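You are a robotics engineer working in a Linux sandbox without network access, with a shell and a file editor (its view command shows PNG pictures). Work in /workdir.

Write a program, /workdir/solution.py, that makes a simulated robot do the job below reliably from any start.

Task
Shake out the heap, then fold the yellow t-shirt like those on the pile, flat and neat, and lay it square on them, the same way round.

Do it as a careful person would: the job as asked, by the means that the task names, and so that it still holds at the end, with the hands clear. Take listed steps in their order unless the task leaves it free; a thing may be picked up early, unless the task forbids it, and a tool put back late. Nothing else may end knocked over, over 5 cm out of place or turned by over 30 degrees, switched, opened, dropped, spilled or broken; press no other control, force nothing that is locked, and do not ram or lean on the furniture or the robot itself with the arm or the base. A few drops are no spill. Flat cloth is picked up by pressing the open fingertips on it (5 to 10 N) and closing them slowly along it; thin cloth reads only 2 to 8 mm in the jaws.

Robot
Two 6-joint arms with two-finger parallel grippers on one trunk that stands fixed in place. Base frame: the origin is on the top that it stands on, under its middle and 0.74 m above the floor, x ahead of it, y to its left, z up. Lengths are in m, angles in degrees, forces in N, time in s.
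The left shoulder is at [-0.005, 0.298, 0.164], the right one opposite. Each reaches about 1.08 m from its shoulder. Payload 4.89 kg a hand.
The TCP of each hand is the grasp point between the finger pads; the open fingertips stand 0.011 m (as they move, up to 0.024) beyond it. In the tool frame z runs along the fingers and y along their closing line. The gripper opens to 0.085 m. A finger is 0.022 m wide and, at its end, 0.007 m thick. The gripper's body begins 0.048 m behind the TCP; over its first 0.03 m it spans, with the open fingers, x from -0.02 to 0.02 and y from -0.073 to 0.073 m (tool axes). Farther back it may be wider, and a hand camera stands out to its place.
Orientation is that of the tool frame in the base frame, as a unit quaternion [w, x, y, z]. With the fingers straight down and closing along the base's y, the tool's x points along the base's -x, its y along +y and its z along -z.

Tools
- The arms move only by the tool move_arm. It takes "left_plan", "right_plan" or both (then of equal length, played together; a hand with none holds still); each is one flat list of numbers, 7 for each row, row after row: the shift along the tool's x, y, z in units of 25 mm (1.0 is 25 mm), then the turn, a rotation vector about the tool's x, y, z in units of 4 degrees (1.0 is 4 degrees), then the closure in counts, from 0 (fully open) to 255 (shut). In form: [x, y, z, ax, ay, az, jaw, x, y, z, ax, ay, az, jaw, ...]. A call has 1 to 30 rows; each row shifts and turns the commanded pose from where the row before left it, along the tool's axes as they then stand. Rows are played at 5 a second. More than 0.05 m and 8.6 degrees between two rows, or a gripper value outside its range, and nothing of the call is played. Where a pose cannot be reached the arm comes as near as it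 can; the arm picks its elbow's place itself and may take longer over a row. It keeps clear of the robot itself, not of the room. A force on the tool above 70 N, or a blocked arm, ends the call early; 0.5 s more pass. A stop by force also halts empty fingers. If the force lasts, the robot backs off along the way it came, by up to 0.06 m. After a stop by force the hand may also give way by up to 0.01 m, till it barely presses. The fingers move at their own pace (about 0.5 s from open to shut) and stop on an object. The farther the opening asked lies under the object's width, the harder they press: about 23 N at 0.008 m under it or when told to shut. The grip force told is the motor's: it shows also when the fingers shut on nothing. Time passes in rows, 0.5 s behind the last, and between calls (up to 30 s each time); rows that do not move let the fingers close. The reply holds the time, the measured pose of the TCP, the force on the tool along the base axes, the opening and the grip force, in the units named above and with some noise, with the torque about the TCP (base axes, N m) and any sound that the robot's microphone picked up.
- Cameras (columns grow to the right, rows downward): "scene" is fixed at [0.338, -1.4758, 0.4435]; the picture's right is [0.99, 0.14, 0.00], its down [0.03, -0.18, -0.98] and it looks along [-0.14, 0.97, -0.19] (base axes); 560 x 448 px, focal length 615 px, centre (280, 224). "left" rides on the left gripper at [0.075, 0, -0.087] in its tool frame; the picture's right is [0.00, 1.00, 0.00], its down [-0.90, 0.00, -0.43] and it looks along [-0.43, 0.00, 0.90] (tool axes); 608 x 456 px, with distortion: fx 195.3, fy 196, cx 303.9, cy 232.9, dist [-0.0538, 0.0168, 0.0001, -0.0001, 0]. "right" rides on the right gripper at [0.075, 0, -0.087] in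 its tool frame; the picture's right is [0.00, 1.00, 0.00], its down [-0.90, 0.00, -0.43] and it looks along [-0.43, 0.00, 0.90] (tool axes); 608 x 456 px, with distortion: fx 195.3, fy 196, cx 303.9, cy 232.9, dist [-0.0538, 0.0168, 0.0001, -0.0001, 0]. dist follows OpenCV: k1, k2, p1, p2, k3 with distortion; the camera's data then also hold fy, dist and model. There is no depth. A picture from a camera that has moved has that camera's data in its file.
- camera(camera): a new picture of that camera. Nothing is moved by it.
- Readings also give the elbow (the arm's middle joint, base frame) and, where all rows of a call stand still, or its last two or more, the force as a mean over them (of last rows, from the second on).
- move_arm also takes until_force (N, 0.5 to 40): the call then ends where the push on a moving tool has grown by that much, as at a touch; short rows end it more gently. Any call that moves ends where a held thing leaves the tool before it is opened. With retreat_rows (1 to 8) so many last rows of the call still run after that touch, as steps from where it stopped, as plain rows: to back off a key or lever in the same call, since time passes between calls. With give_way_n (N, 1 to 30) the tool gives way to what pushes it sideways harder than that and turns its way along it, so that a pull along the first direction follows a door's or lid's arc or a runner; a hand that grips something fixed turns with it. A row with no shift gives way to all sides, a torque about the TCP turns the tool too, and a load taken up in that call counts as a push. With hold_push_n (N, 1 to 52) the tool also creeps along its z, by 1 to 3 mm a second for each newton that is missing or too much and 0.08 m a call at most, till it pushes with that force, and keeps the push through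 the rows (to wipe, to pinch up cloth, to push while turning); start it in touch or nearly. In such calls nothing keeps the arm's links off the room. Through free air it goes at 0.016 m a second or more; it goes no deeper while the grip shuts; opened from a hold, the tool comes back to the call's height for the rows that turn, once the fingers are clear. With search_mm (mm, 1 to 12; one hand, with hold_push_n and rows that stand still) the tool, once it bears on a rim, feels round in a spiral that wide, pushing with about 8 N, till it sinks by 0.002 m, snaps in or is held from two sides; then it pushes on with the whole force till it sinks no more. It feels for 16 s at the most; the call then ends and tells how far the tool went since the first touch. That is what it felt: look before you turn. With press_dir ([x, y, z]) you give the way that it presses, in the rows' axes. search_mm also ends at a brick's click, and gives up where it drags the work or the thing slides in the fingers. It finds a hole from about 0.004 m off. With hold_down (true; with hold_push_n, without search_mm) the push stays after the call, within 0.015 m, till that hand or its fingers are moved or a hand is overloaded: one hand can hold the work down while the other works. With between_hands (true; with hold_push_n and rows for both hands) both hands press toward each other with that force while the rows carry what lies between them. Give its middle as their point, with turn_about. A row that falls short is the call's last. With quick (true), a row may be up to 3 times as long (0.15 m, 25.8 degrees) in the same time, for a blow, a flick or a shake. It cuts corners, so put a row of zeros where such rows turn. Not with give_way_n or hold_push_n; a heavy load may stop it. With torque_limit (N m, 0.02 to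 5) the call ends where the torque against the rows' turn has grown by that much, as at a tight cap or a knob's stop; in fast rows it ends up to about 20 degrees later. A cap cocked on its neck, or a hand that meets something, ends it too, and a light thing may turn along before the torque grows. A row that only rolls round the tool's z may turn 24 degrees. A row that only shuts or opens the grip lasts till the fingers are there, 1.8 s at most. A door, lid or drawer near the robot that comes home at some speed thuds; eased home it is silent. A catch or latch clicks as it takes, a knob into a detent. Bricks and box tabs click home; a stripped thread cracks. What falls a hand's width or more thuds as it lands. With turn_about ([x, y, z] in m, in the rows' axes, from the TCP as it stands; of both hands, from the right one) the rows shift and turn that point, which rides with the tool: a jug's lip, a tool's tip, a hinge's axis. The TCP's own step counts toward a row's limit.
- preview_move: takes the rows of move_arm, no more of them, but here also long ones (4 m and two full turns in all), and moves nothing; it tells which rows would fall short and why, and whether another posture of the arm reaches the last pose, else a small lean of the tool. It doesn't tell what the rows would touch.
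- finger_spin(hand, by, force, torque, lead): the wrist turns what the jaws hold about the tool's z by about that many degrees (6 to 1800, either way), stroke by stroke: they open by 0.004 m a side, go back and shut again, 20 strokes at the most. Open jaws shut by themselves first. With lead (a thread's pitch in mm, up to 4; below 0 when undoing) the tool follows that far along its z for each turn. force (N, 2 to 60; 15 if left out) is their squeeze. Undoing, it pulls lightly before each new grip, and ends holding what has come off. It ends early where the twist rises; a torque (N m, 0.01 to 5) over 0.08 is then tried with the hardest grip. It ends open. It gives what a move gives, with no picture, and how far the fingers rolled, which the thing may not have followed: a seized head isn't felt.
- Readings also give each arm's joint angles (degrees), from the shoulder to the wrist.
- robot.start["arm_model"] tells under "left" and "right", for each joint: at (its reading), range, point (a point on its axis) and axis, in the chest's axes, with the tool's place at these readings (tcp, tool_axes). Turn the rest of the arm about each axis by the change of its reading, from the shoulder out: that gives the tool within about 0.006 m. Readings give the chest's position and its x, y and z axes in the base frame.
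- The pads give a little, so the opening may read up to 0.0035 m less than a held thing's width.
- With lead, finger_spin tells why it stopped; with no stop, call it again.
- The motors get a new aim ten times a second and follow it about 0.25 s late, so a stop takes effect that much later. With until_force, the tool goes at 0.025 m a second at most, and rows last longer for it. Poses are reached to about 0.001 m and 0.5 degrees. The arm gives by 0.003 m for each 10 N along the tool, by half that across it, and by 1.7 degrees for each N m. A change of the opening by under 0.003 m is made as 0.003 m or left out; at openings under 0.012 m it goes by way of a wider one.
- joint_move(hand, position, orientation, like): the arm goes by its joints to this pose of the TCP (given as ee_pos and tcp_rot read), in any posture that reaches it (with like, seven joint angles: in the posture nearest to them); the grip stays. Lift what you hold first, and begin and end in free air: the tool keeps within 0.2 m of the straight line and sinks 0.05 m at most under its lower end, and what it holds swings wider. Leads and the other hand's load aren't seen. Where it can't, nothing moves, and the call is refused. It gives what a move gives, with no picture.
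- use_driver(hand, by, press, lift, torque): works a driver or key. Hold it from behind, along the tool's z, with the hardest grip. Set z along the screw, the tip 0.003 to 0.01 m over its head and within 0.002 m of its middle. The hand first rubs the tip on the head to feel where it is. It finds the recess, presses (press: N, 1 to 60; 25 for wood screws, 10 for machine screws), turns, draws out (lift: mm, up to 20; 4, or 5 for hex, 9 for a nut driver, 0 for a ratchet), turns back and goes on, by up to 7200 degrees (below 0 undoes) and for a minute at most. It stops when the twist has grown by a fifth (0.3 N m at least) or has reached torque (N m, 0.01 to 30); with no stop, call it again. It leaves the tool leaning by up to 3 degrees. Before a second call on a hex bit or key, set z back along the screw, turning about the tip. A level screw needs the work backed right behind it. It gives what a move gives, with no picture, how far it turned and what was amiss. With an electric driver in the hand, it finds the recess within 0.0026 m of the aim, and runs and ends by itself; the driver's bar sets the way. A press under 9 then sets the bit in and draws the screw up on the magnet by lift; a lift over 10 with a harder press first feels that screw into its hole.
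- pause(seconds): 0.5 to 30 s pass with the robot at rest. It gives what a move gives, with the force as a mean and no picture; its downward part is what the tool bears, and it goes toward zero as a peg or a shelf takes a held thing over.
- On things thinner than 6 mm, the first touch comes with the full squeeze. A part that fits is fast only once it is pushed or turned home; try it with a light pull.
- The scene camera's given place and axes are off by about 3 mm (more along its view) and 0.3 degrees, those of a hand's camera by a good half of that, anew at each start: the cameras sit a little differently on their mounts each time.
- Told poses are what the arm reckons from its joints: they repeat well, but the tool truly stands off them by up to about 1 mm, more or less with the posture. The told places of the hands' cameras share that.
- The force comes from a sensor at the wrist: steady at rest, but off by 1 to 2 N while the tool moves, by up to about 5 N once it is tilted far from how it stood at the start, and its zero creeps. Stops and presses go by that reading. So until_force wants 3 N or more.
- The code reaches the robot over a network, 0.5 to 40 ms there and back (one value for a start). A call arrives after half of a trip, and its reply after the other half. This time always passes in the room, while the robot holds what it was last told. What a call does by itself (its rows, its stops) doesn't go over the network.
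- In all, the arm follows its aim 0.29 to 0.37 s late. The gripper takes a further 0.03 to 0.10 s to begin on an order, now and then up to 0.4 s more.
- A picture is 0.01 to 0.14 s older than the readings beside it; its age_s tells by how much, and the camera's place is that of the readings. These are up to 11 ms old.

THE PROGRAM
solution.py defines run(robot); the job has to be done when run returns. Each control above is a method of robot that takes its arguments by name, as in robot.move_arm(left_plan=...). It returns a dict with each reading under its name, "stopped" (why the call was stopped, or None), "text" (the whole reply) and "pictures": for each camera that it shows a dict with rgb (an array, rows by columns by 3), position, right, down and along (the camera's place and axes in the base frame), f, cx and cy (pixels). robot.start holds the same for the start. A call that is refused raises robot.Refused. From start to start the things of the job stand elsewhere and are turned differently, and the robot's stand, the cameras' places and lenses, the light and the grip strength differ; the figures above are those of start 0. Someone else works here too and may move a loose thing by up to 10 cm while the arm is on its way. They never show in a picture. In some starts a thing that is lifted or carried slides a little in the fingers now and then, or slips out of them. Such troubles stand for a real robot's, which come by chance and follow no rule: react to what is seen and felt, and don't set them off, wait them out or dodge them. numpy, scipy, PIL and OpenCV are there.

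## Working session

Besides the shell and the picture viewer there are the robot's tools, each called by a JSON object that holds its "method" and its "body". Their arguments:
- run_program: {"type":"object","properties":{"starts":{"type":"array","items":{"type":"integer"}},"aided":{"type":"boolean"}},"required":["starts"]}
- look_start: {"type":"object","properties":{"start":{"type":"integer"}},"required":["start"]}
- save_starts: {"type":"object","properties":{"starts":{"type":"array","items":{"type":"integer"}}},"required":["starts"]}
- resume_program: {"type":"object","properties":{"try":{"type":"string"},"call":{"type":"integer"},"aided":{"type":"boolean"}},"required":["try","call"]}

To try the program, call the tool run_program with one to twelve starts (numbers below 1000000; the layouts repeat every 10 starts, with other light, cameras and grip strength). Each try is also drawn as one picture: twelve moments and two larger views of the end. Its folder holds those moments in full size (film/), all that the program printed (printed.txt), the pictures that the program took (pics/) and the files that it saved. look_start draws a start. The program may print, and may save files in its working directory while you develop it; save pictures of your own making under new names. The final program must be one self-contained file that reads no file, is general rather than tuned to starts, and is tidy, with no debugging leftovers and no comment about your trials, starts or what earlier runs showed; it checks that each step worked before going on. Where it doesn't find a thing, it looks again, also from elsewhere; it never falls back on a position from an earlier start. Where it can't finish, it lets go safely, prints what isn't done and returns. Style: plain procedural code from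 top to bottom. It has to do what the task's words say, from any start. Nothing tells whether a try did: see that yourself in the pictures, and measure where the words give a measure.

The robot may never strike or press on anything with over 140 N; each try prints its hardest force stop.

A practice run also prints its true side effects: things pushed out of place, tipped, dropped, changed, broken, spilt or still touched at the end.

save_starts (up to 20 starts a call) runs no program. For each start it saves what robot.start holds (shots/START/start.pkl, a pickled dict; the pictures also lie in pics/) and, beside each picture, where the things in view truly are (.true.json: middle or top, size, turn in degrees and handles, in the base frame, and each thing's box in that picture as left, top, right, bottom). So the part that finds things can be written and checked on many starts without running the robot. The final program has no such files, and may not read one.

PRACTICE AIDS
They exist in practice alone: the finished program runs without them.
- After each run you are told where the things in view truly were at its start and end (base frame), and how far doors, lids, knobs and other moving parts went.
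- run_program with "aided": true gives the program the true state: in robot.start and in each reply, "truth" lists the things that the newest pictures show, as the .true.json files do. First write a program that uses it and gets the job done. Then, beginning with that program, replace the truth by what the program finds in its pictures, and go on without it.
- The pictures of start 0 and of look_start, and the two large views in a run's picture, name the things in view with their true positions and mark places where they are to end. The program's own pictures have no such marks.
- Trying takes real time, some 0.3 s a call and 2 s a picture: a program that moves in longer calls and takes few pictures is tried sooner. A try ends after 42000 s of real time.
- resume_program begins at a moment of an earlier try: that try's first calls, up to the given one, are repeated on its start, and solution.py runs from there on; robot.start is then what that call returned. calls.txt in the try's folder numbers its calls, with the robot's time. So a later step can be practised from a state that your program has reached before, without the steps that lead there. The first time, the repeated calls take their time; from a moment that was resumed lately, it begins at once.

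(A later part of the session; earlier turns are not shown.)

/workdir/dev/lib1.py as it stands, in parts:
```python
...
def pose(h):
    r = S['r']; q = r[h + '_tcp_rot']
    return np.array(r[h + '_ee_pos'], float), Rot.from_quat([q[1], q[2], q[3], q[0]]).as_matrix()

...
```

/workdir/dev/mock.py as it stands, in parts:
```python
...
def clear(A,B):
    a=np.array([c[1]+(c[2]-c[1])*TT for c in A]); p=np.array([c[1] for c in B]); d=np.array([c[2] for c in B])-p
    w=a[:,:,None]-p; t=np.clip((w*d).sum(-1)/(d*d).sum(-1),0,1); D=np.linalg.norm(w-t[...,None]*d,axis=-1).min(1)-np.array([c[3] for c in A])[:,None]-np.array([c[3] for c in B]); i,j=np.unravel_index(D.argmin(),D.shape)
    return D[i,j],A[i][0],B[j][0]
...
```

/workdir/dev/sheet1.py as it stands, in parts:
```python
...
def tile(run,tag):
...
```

View /tmp/a.png

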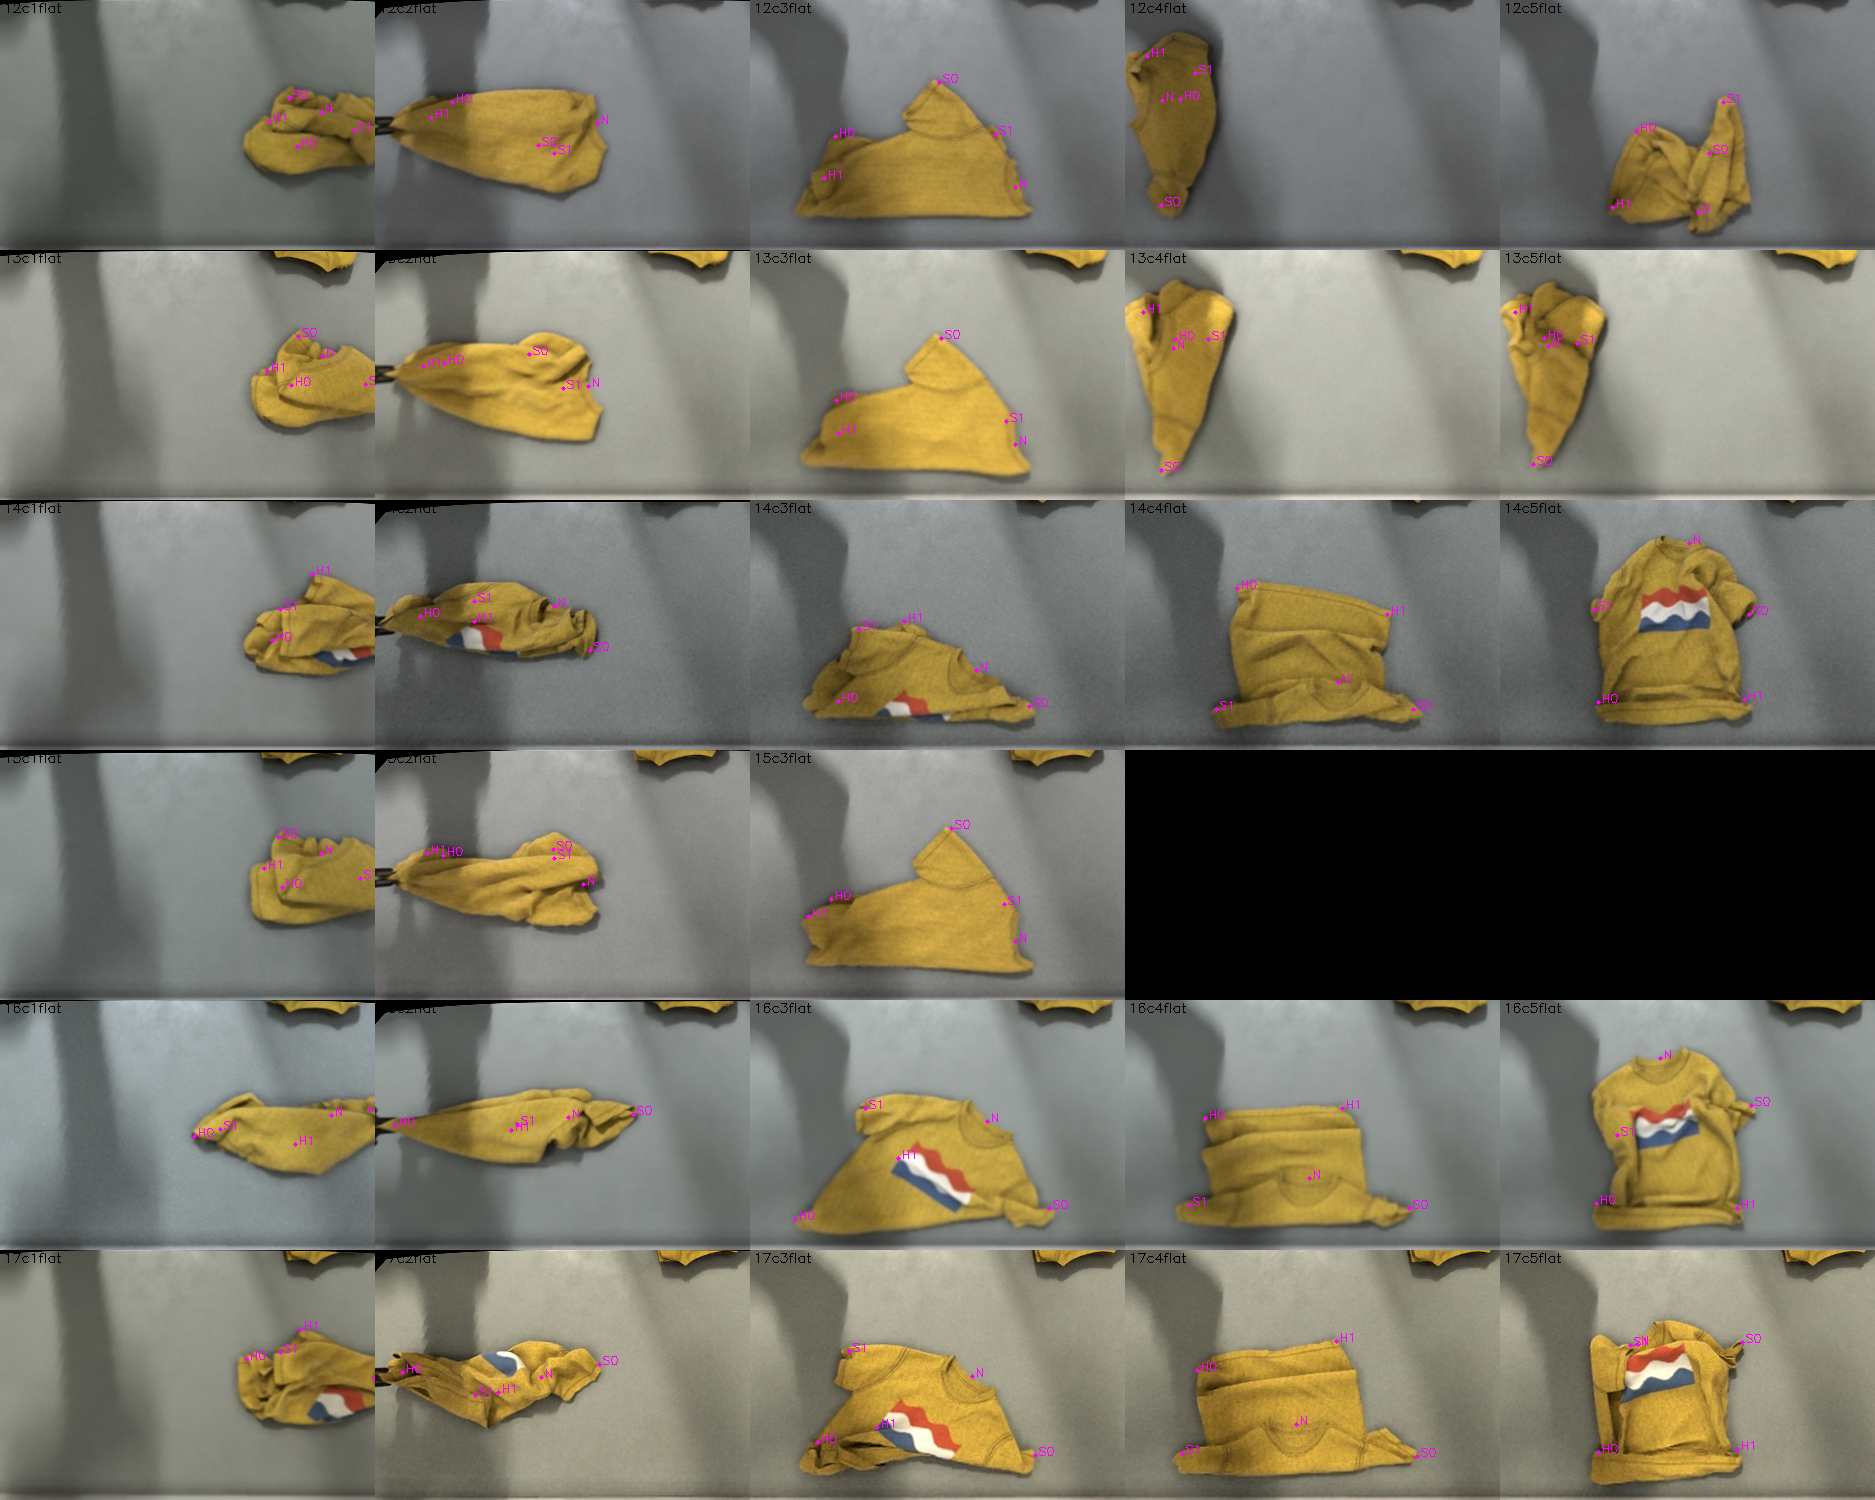

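View /tmp/b.png

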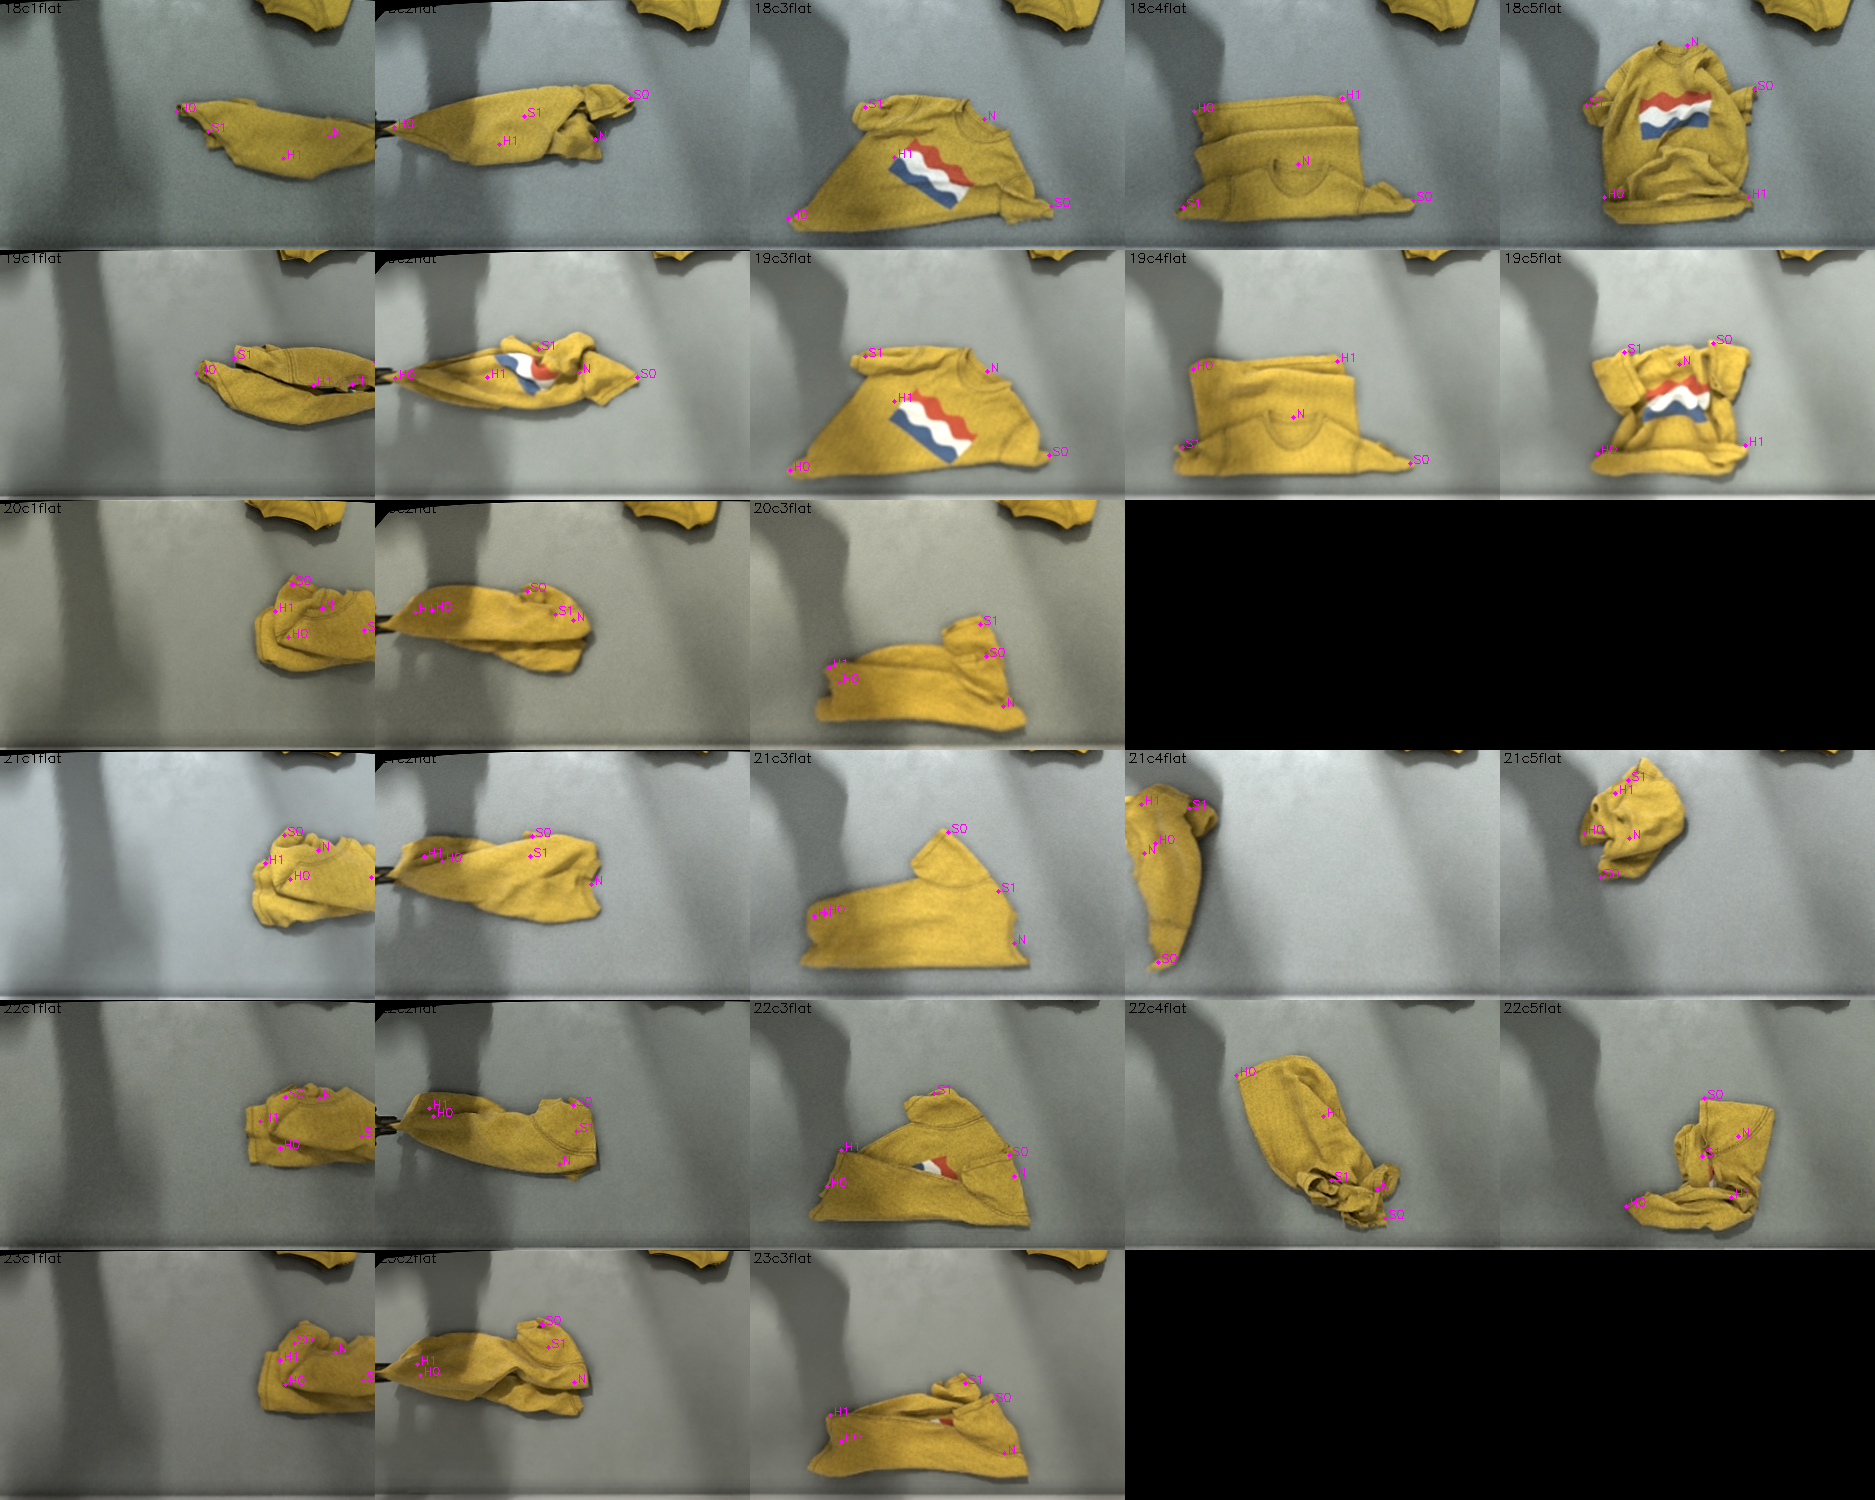

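View /workdir/start0/pics/000_scene.png

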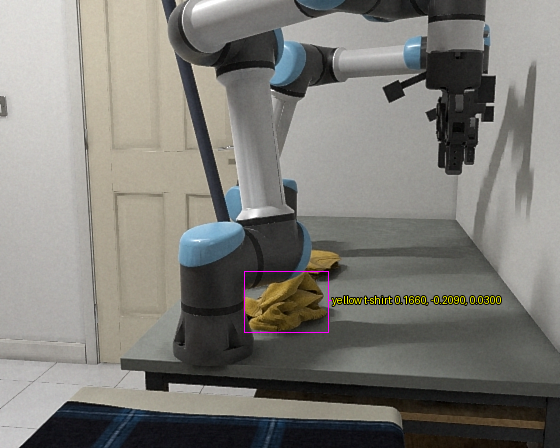

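```bash
mkdir -p /workdir/dev/parts; cd /workdir/dev; cat > parts/a_head.py <<'EOF'
"""Shake out a heaped t-shirt, fold it like those on the pile and lay it on them."""
import itertools
import time

import cv2
import numpy as np
from scipy import ndimage, optimize
from scipy.spatial.transform import Rotation

# Hand 0 is the left one, hand 1 the right one.  A pose is [x, y, z, yaw, lean, roll, gap]:
# the point between the fingertips, the turn about the vertical, the tilt along the closing
# line, the tilt about the closing line and the opening.
HANDS = ("left", "right")
SIDE = (1.0, -1.0)
UP = np.array([0.0, 0.0, 1.0])
FINGERS_DOWN = np.diag([-1.0, 1.0, -1.0])
WALL_X = 0.70

# The arms and the camera mast as capsules.
LINK_RADII = np.array([0.068, 0.062, 0.055, 0.06, 0.042, 0.043, 0.043, 0.043, 0.02, 0.02])
MAST = np.array([[[-0.01, -0.02, 0.1], [-0.19, -0.02, 0.9]],
                 [[0.0, 0.01, 0.0], [0.0, 0.01, 0.03]],
                 [[-0.07, 0.0, 0.115], [0.015, 0.0, 0.115]]])
MAST_RADII = np.array([0.016, 0.042, 0.035])

# How far the planner may shift each number of a pose.
FIXED = (0, 0, 0, 0, 0, 0)
ON_CLOTH = (0, 0, 0, 0, 0, 6)
SET_DOWN = (0, 0, 0, 8, 8, 12)
CARRY = (0, 0, 0, 30, 25, 25)
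LOOSE = (0.02, 0.02, 0.01, 30, 25, 25)
FREE = (0.08, 0.08, 0.05, 40, 25, 25)

state = {}


def unit(v):
    return v / (np.linalg.norm(v, axis=-1, keepdims=True) + 1e-12)


def dot(a, b):
    return np.einsum("...i,...i", a, b)


def heading(degrees):
    return np.array([np.cos(np.radians(degrees)), np.sin(np.radians(degrees))])


def bearing(v):
    return np.degrees(np.arctan2(v[1], v[0]))


def wrap(degrees):
    return (degrees + 180) % 360 - 180
EOF
cat > parts/b_plan.py <<'EOF'


# ---------------------------------------------------------------- planning

def finger_reach(gap):
    """How far the fingertips stand beyond the TCP at this opening."""
    return np.sqrt(0.0568 ** 2 - (gap / 2 - 0.0054) ** 2) - 0.0325


def tool_frame(poses):
    """TCP positions and rotation matrices of poses."""
    angles = poses[..., [3, 5, 4]].reshape(-1, 3)
    turn = Rotation.from_euler("ZYX", angles, degrees=True).as_matrix() @ FINGERS_DOWN
    turn = turn.reshape(poses.shape[:-1] + (3, 3))
    return poses[..., :3] - turn[..., 2] * finger_reach(poses[..., 6:]), turn


def arm_links(hand, poses):
    """The ends of an arm's links, and how far it is from the limits of its joints."""
    tcp, turn = tool_frame(poses)
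    x, y, z = turn[..., 0], turn[..., 1], turn[..., 2]
    base = np.array([0.06, 0.42 * SIDE[hand], 0.164]) + 0 * tcp
    wrist = tcp - 0.242 * z
    out = wrist - base
    radius = np.hypot(out[..., 0], out[..., 1])
    pan = np.arctan2(out[..., 1], out[..., 0]) + SIDE[hand] * np.arcsin(np.minimum(0.134 / radius, 1))
    inward = SIDE[hand] * np.stack([np.sin(pan), -np.cos(pan), 0 * pan], -1)
    crossed = SIDE[hand] * np.cross(inward, z)
    back = -unit(crossed)
    knuckle = wrist + 0.1 * back
    forearm_end = knuckle - 0.134 * inward
    span = np.linalg.norm(forearm_end - base, axis=-1, keepdims=True)
    way = (forearm_end - base) / span
    along = (0.425 ** 2 - 0.392 ** 2 + span ** 2) / (2 * span)
    rise = np.sqrt(np.maximum(0.425 ** 2 - along ** 2, 0))
    elbow = base + way * along + rise * SIDE[hand] * np.cross(inward, way)
    spread = (0.02 + 0.4 * poses[..., 6:]) * y
    links = [(base * [1, 1, 0], base), (base, base + 0.148 * inward),
             (base + 0.138 * inward, elbow + 0.138 * inward), (elbow + 0.148 * inward, elbow),
             (elbow, forearm_end), (forearm_end - 0.01 * inward, knuckle), (knuckle, wrist),
             (wrist - 0.01 * z, tcp - 0.115 * z), (tcp + 0.075 * x - 0.095 * z, tcp + 0.05 * x - 0.12 * z),
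             (tcp - 0.06 * z + spread, tcp - 0.06 * z - spread)]
    spin = np.degrees(np.arctan2(dot(np.cross(back, x), z), dot(back, x)))
    limits = [0.825 - span[..., 0], span[..., 0] - 0.125, radius - 0.135,
              0.3 * (np.linalg.norm(crossed, axis=-1) - 0.2), 0.003 * (175 - np.abs(spin))]
    return np.stack([np.stack(link, -2) for link in links], -3), limits


def capsule_gaps(first, first_radii, second, second_radii):
    """For each capsule of the first set, the room between it and the second set."""
    u = first[..., :, None, 1, :] - first[..., :, None, 0, :]
    v = second[..., None, :, 1, :] - second[..., None, :, 0, :]
    w = first[..., :, None, 0, :] - second[..., None, :, 0, :]
    uu, uv, vv, uw, vw = dot(u, u), dot(u, v), dot(v, v), dot(u, w), dot(v, w)
    s = np.clip((uv * vw - vv * uw) / (uu * vv - uv * uv + 1e-12), 0, 1)
    t = np.clip((uv * s + vw) / vv, 0, 1)
    s = np.clip((uv * t - uw) / uu, 0, 1)
    between = w + u * s[..., None] - v * t[..., None]
    return (np.sqrt(dot(between, between)) - second_radii).min(-1) - first_radii


def clearances(poses):
    """Room left, in metres, to everything that limits a pair of poses."""
    arms, room = [], []
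    for hand in (0, 1):
        links, limits = arm_links(hand, poses[..., hand, :])
        arms.append(links[..., 1:, :, :])
        room += limits
        room.append(capsule_gaps(links[..., 2:, :, :], LINK_RADII[2:], MAST, MAST_RADII).min(-1))
        room.append(capsule_gaps(links[..., 6:, :, :], LINK_RADII[6:], links[..., :3, :, :], LINK_RADII[:3]).min(-1))
        room.append((WALL_X + 0.01 - links[..., 0].max(-1) - LINK_RADII).min(-1))
        room.append((links[..., 2:, :, 2].min(-1) - LINK_RADII[2:]).min(-1) + 0.02)
    between = capsule_gaps(arms[0], LINK_RADII[1:], arms[1], LINK_RADII[1:]) - 0.01
    return np.concatenate([np.stack(room, -1), between], -1)


def plan(keys, freedom, wanted=0.035):
    """Shift the key poses within their freedom till the path between them is clear.

    Returns the new keys, the least clearance and the cost.
    """
    keys, freedom = np.array(keys, float), np.array(freedom, float)
    size = np.abs(np.diff(keys, axis=0))[..., :6] / [0.06, 0.06, 0.06, 20, 12, 12]
    places = np.concatenate([i + np.linspace(0, 1, int(s.max()) + 2)[1:] for i, s in enumerate(size)])
    blend = np.maximum(1 - np.abs(places[:, None] - np.arange(len(keys))), 0)
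    nudge = np.tile([0.001, 0.001, 0.001, 0.3, 0.3, 0.3], 2)
    probes = np.pad(np.vstack([np.zeros(12), np.diag(nudge)]).reshape(13, 1, 2, 6), [(0, 0)] * 3 + [(0, 1)])
    index = np.arange(len(keys))
    smooth = np.linalg.cholesky(0.8 ** np.abs(index[:, None] - index))
    basis = np.einsum("kc,kj->kjc", freedom.reshape(-1, 12), smooth)
    weights = np.zeros((len(keys), 12))
    best = None
    for _ in range(14):
        shifted = keys.copy()
        shifted[..., :6] += np.einsum("kjc,jc->kc", basis, weights).reshape(-1, 2, 6)
        room = clearances(np.einsum("sk,khc->shc", blend, shifted) + probes)
        lack = np.maximum(wanted - room[0], 0) / 0.003
        cost = (lack ** 2).sum() + (weights ** 2).sum()
        if best is None or cost < best[2]:
            best = shifted, room[0].min(), cost
        if not lack.any():
            break
        sample, item = np.nonzero(lack)
        slope = (room[1:, sample, item] - room[0, sample, item]).T / nudge / 0.003
        jacobian = np.einsum("mc,mk,kjc->mjc", slope, blend[sample], basis, optimize=True).reshape(len(sample), -1)
        normal = jacobian.T @ jacobian + 4 * np.eye(weights.size)
        step = np.linalg.solve(normal, jacobian.T @ lack[sample, item] - weights.ravel())
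        weights += step.reshape(-1, 12) * min(1, 0.8 / np.abs(step).max())
    return best
EOF
cat > geo2.py <<'EOF'
import os; os.environ['OPENBLAS_NUM_THREADS']='1'
exec(open('parts/a_head.py').read()+open('parts/b_plan.py').read())
from multiprocessing import Pool
np.set_printoptions(precision=3,suppress=True,linewidth=200)
def two(paths,d,lean,free,orders=((0,1),(1,0))):
    out=[]
    for order in orders:
        opts=[]
        for f in itertools.product((1,-1),(1,-1)):
            K=np.zeros((len(lean),2,7))
            for h in(0,1): K[:,h,:3]=paths[order[h]]; K[:,h,3]=bearing(d)-90*f[h]; K[:,h,4]=-f[h]*np.array(lean); K[:,h,6]=0.03
            K=np.r_[K[:1],K]; opts.append(plan(K,[[a,a] for a in [free[0]]+free])+(order,f))
        out.append(min(opts,key=lambda o:o[2]))
    return out
T=np.linspace(0,1,5)
def arc(a,b,k): return a+(b-a)*((1-np.cos(np.pi*T))/2)[:,None]+UP*(k*np.linalg.norm(b-a)/2*np.sin(np.pi*T)+0.015*T)[:,None]
POLY=np.array([(s*u,v) for u,v in[(0.052,0),(0.135,0.035),(0.19,0.075),(0.238,0.115),(0.183,0.19),(0.153,0.25),(0.153,0.33),(0.153,0.405),(0.07,0.405),(0,0.405)] for s in(1,-1)])
def score(a):
    th,x,y=a; c=np.array([x,y,0]); A=np.r_[heading(th),0]; B=np.r_[heading(th+90),0]; W=lambda u,v:c+A*(0.2-v)+B*u
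    P=np.array([W(*p) for p in POLY])
    if P[:,0].max()>0.675 or P[:,1].min()<-0.46 or ((P[:,0]<0.27)&(P[:,1]>0.06)).any() or np.hypot(P[:,0]-0.06,P[:,1]+0.42).min()<0.1 or P[:,0].min()<0.07: return None
    L=40*np.clip(2*T-1,0,1); F=[ON_CLOTH,CARRY,CARRY,CARRY,SET_DOWN]; r=[]; mn=lambda o:min(o,key=lambda q:q[2])
    for s in(1,-1): r.append(mn(two([arc(W(s*0.23,0.12),W(-s*0.03,0.12),0.8),arc(W(s*0.145,0.388),W(s*0.055,0.388),0.8)],-s*B,L,F)))
    r.append(mn(two([arc(W(s*0.07,0.015),W(s*0.07,0.39),0.7) for s in(1,-1)],-A,L,F)))
    lay=two([np.array([W(s*0.135,0.05+dv)+UP*z for dv,z in((0.41,0.38),(0.29,0.3),(0.18,0.2),(0.07,0.08),(0,0.01))]) for s in(1,-1)],A,[0,0,10,30,40.],[CARRY]*4+[SET_DOWN])
    return a,r+[mn(lay)]
if __name__=='__main__':
    t=time.time(); score((45,0.39,-0.12)); print(time.time()-t,flush=True)
    G=[(th,x,y) for th in list(range(-30,76,15))+list(range(135,256,15)) for x in (0.36,0.40,0.44,0.47) for y in (-0.17,-0.12,-0.07,-0.02,0.03)]
    R=[r for r in Pool(2).map(score,G,1) if r]
    for th in sorted({r[0][0] for r in R}):
        for b in sorted([r for r in R if r[0][0]==th],key=lambda r:sum(o[2] for o in r[1]))[:2]:
            print(b[0],' | '.join('%.3f c%.0f o%d r%s'%(o[1],o[2],o[3][0],o[0][0,:,5].round()) for o in b[1]))
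EOF
timeout 560 python geo2.py
```

```text
5.963558673858643
(-30, 0.4, -0.12) 0.041 c0 o1 r[0. 0.] | 0.036 c0 o0 r[0. 0.] | 0.035 c0 o0 r[0. 0.] | 0.034 c11 o0 r[-13.  -0.]
(-30, 0.44, -0.07) 0.043 c0 o1 r[0. 0.] | 0.053 c0 o1 r[0. 0.] | 0.030 c10 o0 r[ 9. -8.] | 0.033 c16 o0 r[-17.   5.]
(-15, 0.44, -0.07) 0.058 c0 o0 r[0. 0.] | 0.058 c0 o0 r[0. 0.] | 0.025 c13 o0 r[ 6. -5.] | 0.034 c23 o0 r[-16.  -9.]
(-15, 0.44, -0.12) 0.046 c0 o0 r[0. 0.] | 0.037 c0 o0 r[0. 0.] | 0.025 c13 o0 r[ 6. -5.] | 0.033 c24 o0 r[-13.  -9.]
(0, 0.4, -0.12) 0.035 c0 o1 r[-1. -0.] | 0.034 c2 o1 r[-6.  1.] | 0.035 c3 o0 r[-2.  2.] | 0.034 c17 o0 r[-0.  1.]
(0, 0.36, -0.12) 0.035 c1 o1 r[-2.  0.] | 0.030 c23 o1 r[-17.   8.] | 0.034 c6 o0 r[-0.  2.] | 0.035 c6 o0 r[ 0. -1.]
(15, 0.36, -0.07) 0.035 c0 o1 r[-0. -0.] | 0.035 c0 o1 r[-3. -0.] | 0.034 c16 o0 r[-2.  3.] | 0.035 c5 o0 r[-1. -9.]
(15, 0.4, -0.07) 0.045 c0 o1 r[0. 0.] | 0.043 c0 o1 r[0. 0.] | 0.034 c10 o0 r[-3.  3.] | 0.034 c13 o0 r[-5. 12.]
(30, 0.4, -0.02) 0.035 c0 o0 r[0. 1.] | 0.058 c0 o0 r[0. 0.] | 0.032 c22 o0 r[-3.  4.] | 0.034 c8 o0 r[  0. -14.]
(30, 0.44, -0.02) 0.035 c0 o0 r[0. 0.] | 0.035 c0 o0 r[-0.  0.] | 0.031 c22 o0 r[-9. 10.] | 0.033 c16 o0 r[ -3. -16.]
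(45, 0.4, -0.02) 0.052 c0 o0 r[0. 0.] | 0.048 c0 o0 r[0. 0.] | 0.034 c12 o0 r[-2. -3.] | 0.035 c5 o0 r[  0. -10.]
(45, 0.44, 0.03) 0.035 c0 o0 r[-0.  0.] | 0.029 c17 o0 r[-16.  -3.] | 0.032 c9 o0 r[-7.  8.] | 0.034 c11 o0 r[  1. -14.]
(60, 0.4, -0.17) 0.034 c4 o0 r[0. 9.] | 0.030 c10 o0 r[-9.  1.] | 0.026 c125 o0 r[-8.  5.] | 0.035 c1 o0 r[-1. -6.]
(60, 0.36, -0.17) 0.034 c7 o0 r[ -0. -12.] | 0.035 c5 o0 r[-0. -3.] | 0.000 c430 o0 r[ 5. -9.] | 0.035 c0 o0 r[ 2. -3.]
(75, 0.36, -0.12) 0.034 c6 o0 r[-2. 11.] | 0.035 c3 o0 r[0. 3.] | 0.033 c37 o0 r[-5. 10.] | 0.035 c0 o0 r[-0. -2.]
(75, 0.4, -0.12) 0.034 c2 o0 r[ 0. -7.] | 0.022 c28 o0 r[12.  0.] | 0.033 c24 o0 r[-6.  9.] | 0.035 c0 o0 r[-1. -1.]
(135, 0.4, -0.07) 0.035 c0 o0 r[0. 1.] | 0.034 c0 o0 r[ 0. -2.] | 0.034 c8 o1 r[ 2. -1.] | 0.035 c2 o1 r[-20.   1.]
(135, 0.36, -0.12) 0.034 c19 o1 r[-1. 18.] | 0.036 c2 o0 r[-1.  0.] | 0.035 c6 o1 r[0. 0.] | 0.035 c3 o1 r[2. 6.]
(150, 0.4, -0.12) 0.033 c13 o1 r[ -0. -13.] | 0.035 c1 o0 r[ 1. -1.] | 0.034 c17 o1 r[ 3. -2.] | 0.035 c3 o1 r[-23.   0.]
(150, 0.36, -0.12) 0.026 c40 o1 r[ -2. -20.] | 0.035 c3 o0 r[2. 0.] | 0.034 c8 o1 r[ 2. -1.] | 0.035 c1 o1 r[ 7. -3.]
(165, 0.36, -0.12) 0.034 c6 o0 r[-10.   2.] | 0.035 c2 o0 r[1. 0.] | 0.034 c13 o1 r[ 1. -2.] | 0.035 c1 o1 r[4. 4.]
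(165, 0.4, -0.07) 0.045 c0 o0 r[0. 0.] | 0.039 c0 o0 r[0. 0.] | 0.034 c23 o1 r[ 2. -2.] | 0.035 c3 o1 r[-17.   0.]
(180, 0.44, -0.12) 0.035 c0 o0 r[-1.  1.] | 0.035 c0 o0 r[0. 0.] | 0.031 c70 o1 r[ 3. -2.] | 0.034 c16 o1 r[15. 16.]
(180, 0.44, -0.02) 0.039 c0 o0 r[0. 0.] | 0.039 c0 o0 r[0. 0.] | 0.031 c80 o1 r[ 0. -0.] | 0.034 c8 o1 r[-0. -2.]
(195, 0.4, -0.17) 0.035 c0 o1 r[-2.  0.] | 0.035 c0 o1 r[-0.  0.] | 0.032 c36 o1 r[-12.  13.] | 0.032 c56 o1 r[ 3. 13.]
(195, 0.36, -0.17) 0.055 c0 o1 r[0. 0.] | 0.057 c0 o1 r[0. 0.] | 0.027 c65 o1 r[-17.  17.] | 0.026 c88 o1 r[-1.  3.]
(210, 0.4, -0.12) 0.035 c0 o1 r[-1.  0.] | 0.035 c0 o1 r[0. 0.] | 0.034 c11 o1 r[-3.  2.] | 0.030 c20 o0 r[-21. -28.]
(210, 0.36, -0.12) 0.058 c0 o1 r[0. 0.] | 0.041 c0 o1 r[0. 0.] | 0.027 c38 o1 r[-17.  17.] | 0.035 c7 o0 r[-12.   1.]
(225, 0.36, -0.07) 0.058 c0 o1 r[0. 0.] | 0.035 c2 o1 r[0. 2.] | 0.035 c2 o1 r[-3. -1.] | 0.034 c5 o0 r[-9.  0.]
(225, 0.4, -0.07) 0.034 c0 o1 r[-2.  0.] | 0.048 c0 o1 r[0. 0.] | 0.033 c6 o1 r[-4. -0.] | 0.035 c6 o1 r[ -5. -16.]
(240, 0.36, -0.07) 0.058 c0 o1 r[0. 0.] | 0.033 c1 o1 r[0. 4.] | 0.035 c3 o1 r[-6. -5.] | 0.034 c10 o1 r[-9.  7.]
(240, 0.4, -0.07) 0.043 c0 o1 r[0. 0.] | 0.058 c0 o1 r[0. 0.] | 0.035 c4 o1 r[-7. -4.] | 0.034 c11 o1 r[-15.  -1.]
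(255, 0.4, -0.07) 0.058 c0 o1 r[0. 0.] | 0.057 c0 o1 r[0. 0.] | 0.034 c5 o1 r[-8. -6.] | 0.034 c9 o0 r[ 2. 11.]
(255, 0.4, -0.12) 0.056 c0 o1 r[0. 0.] | 0.058 c0 o1 r[0. 0.] | 0.035 c6 o1 r[-8.  7.] | 0.034 c12 o1 r[-15.   7.]
```

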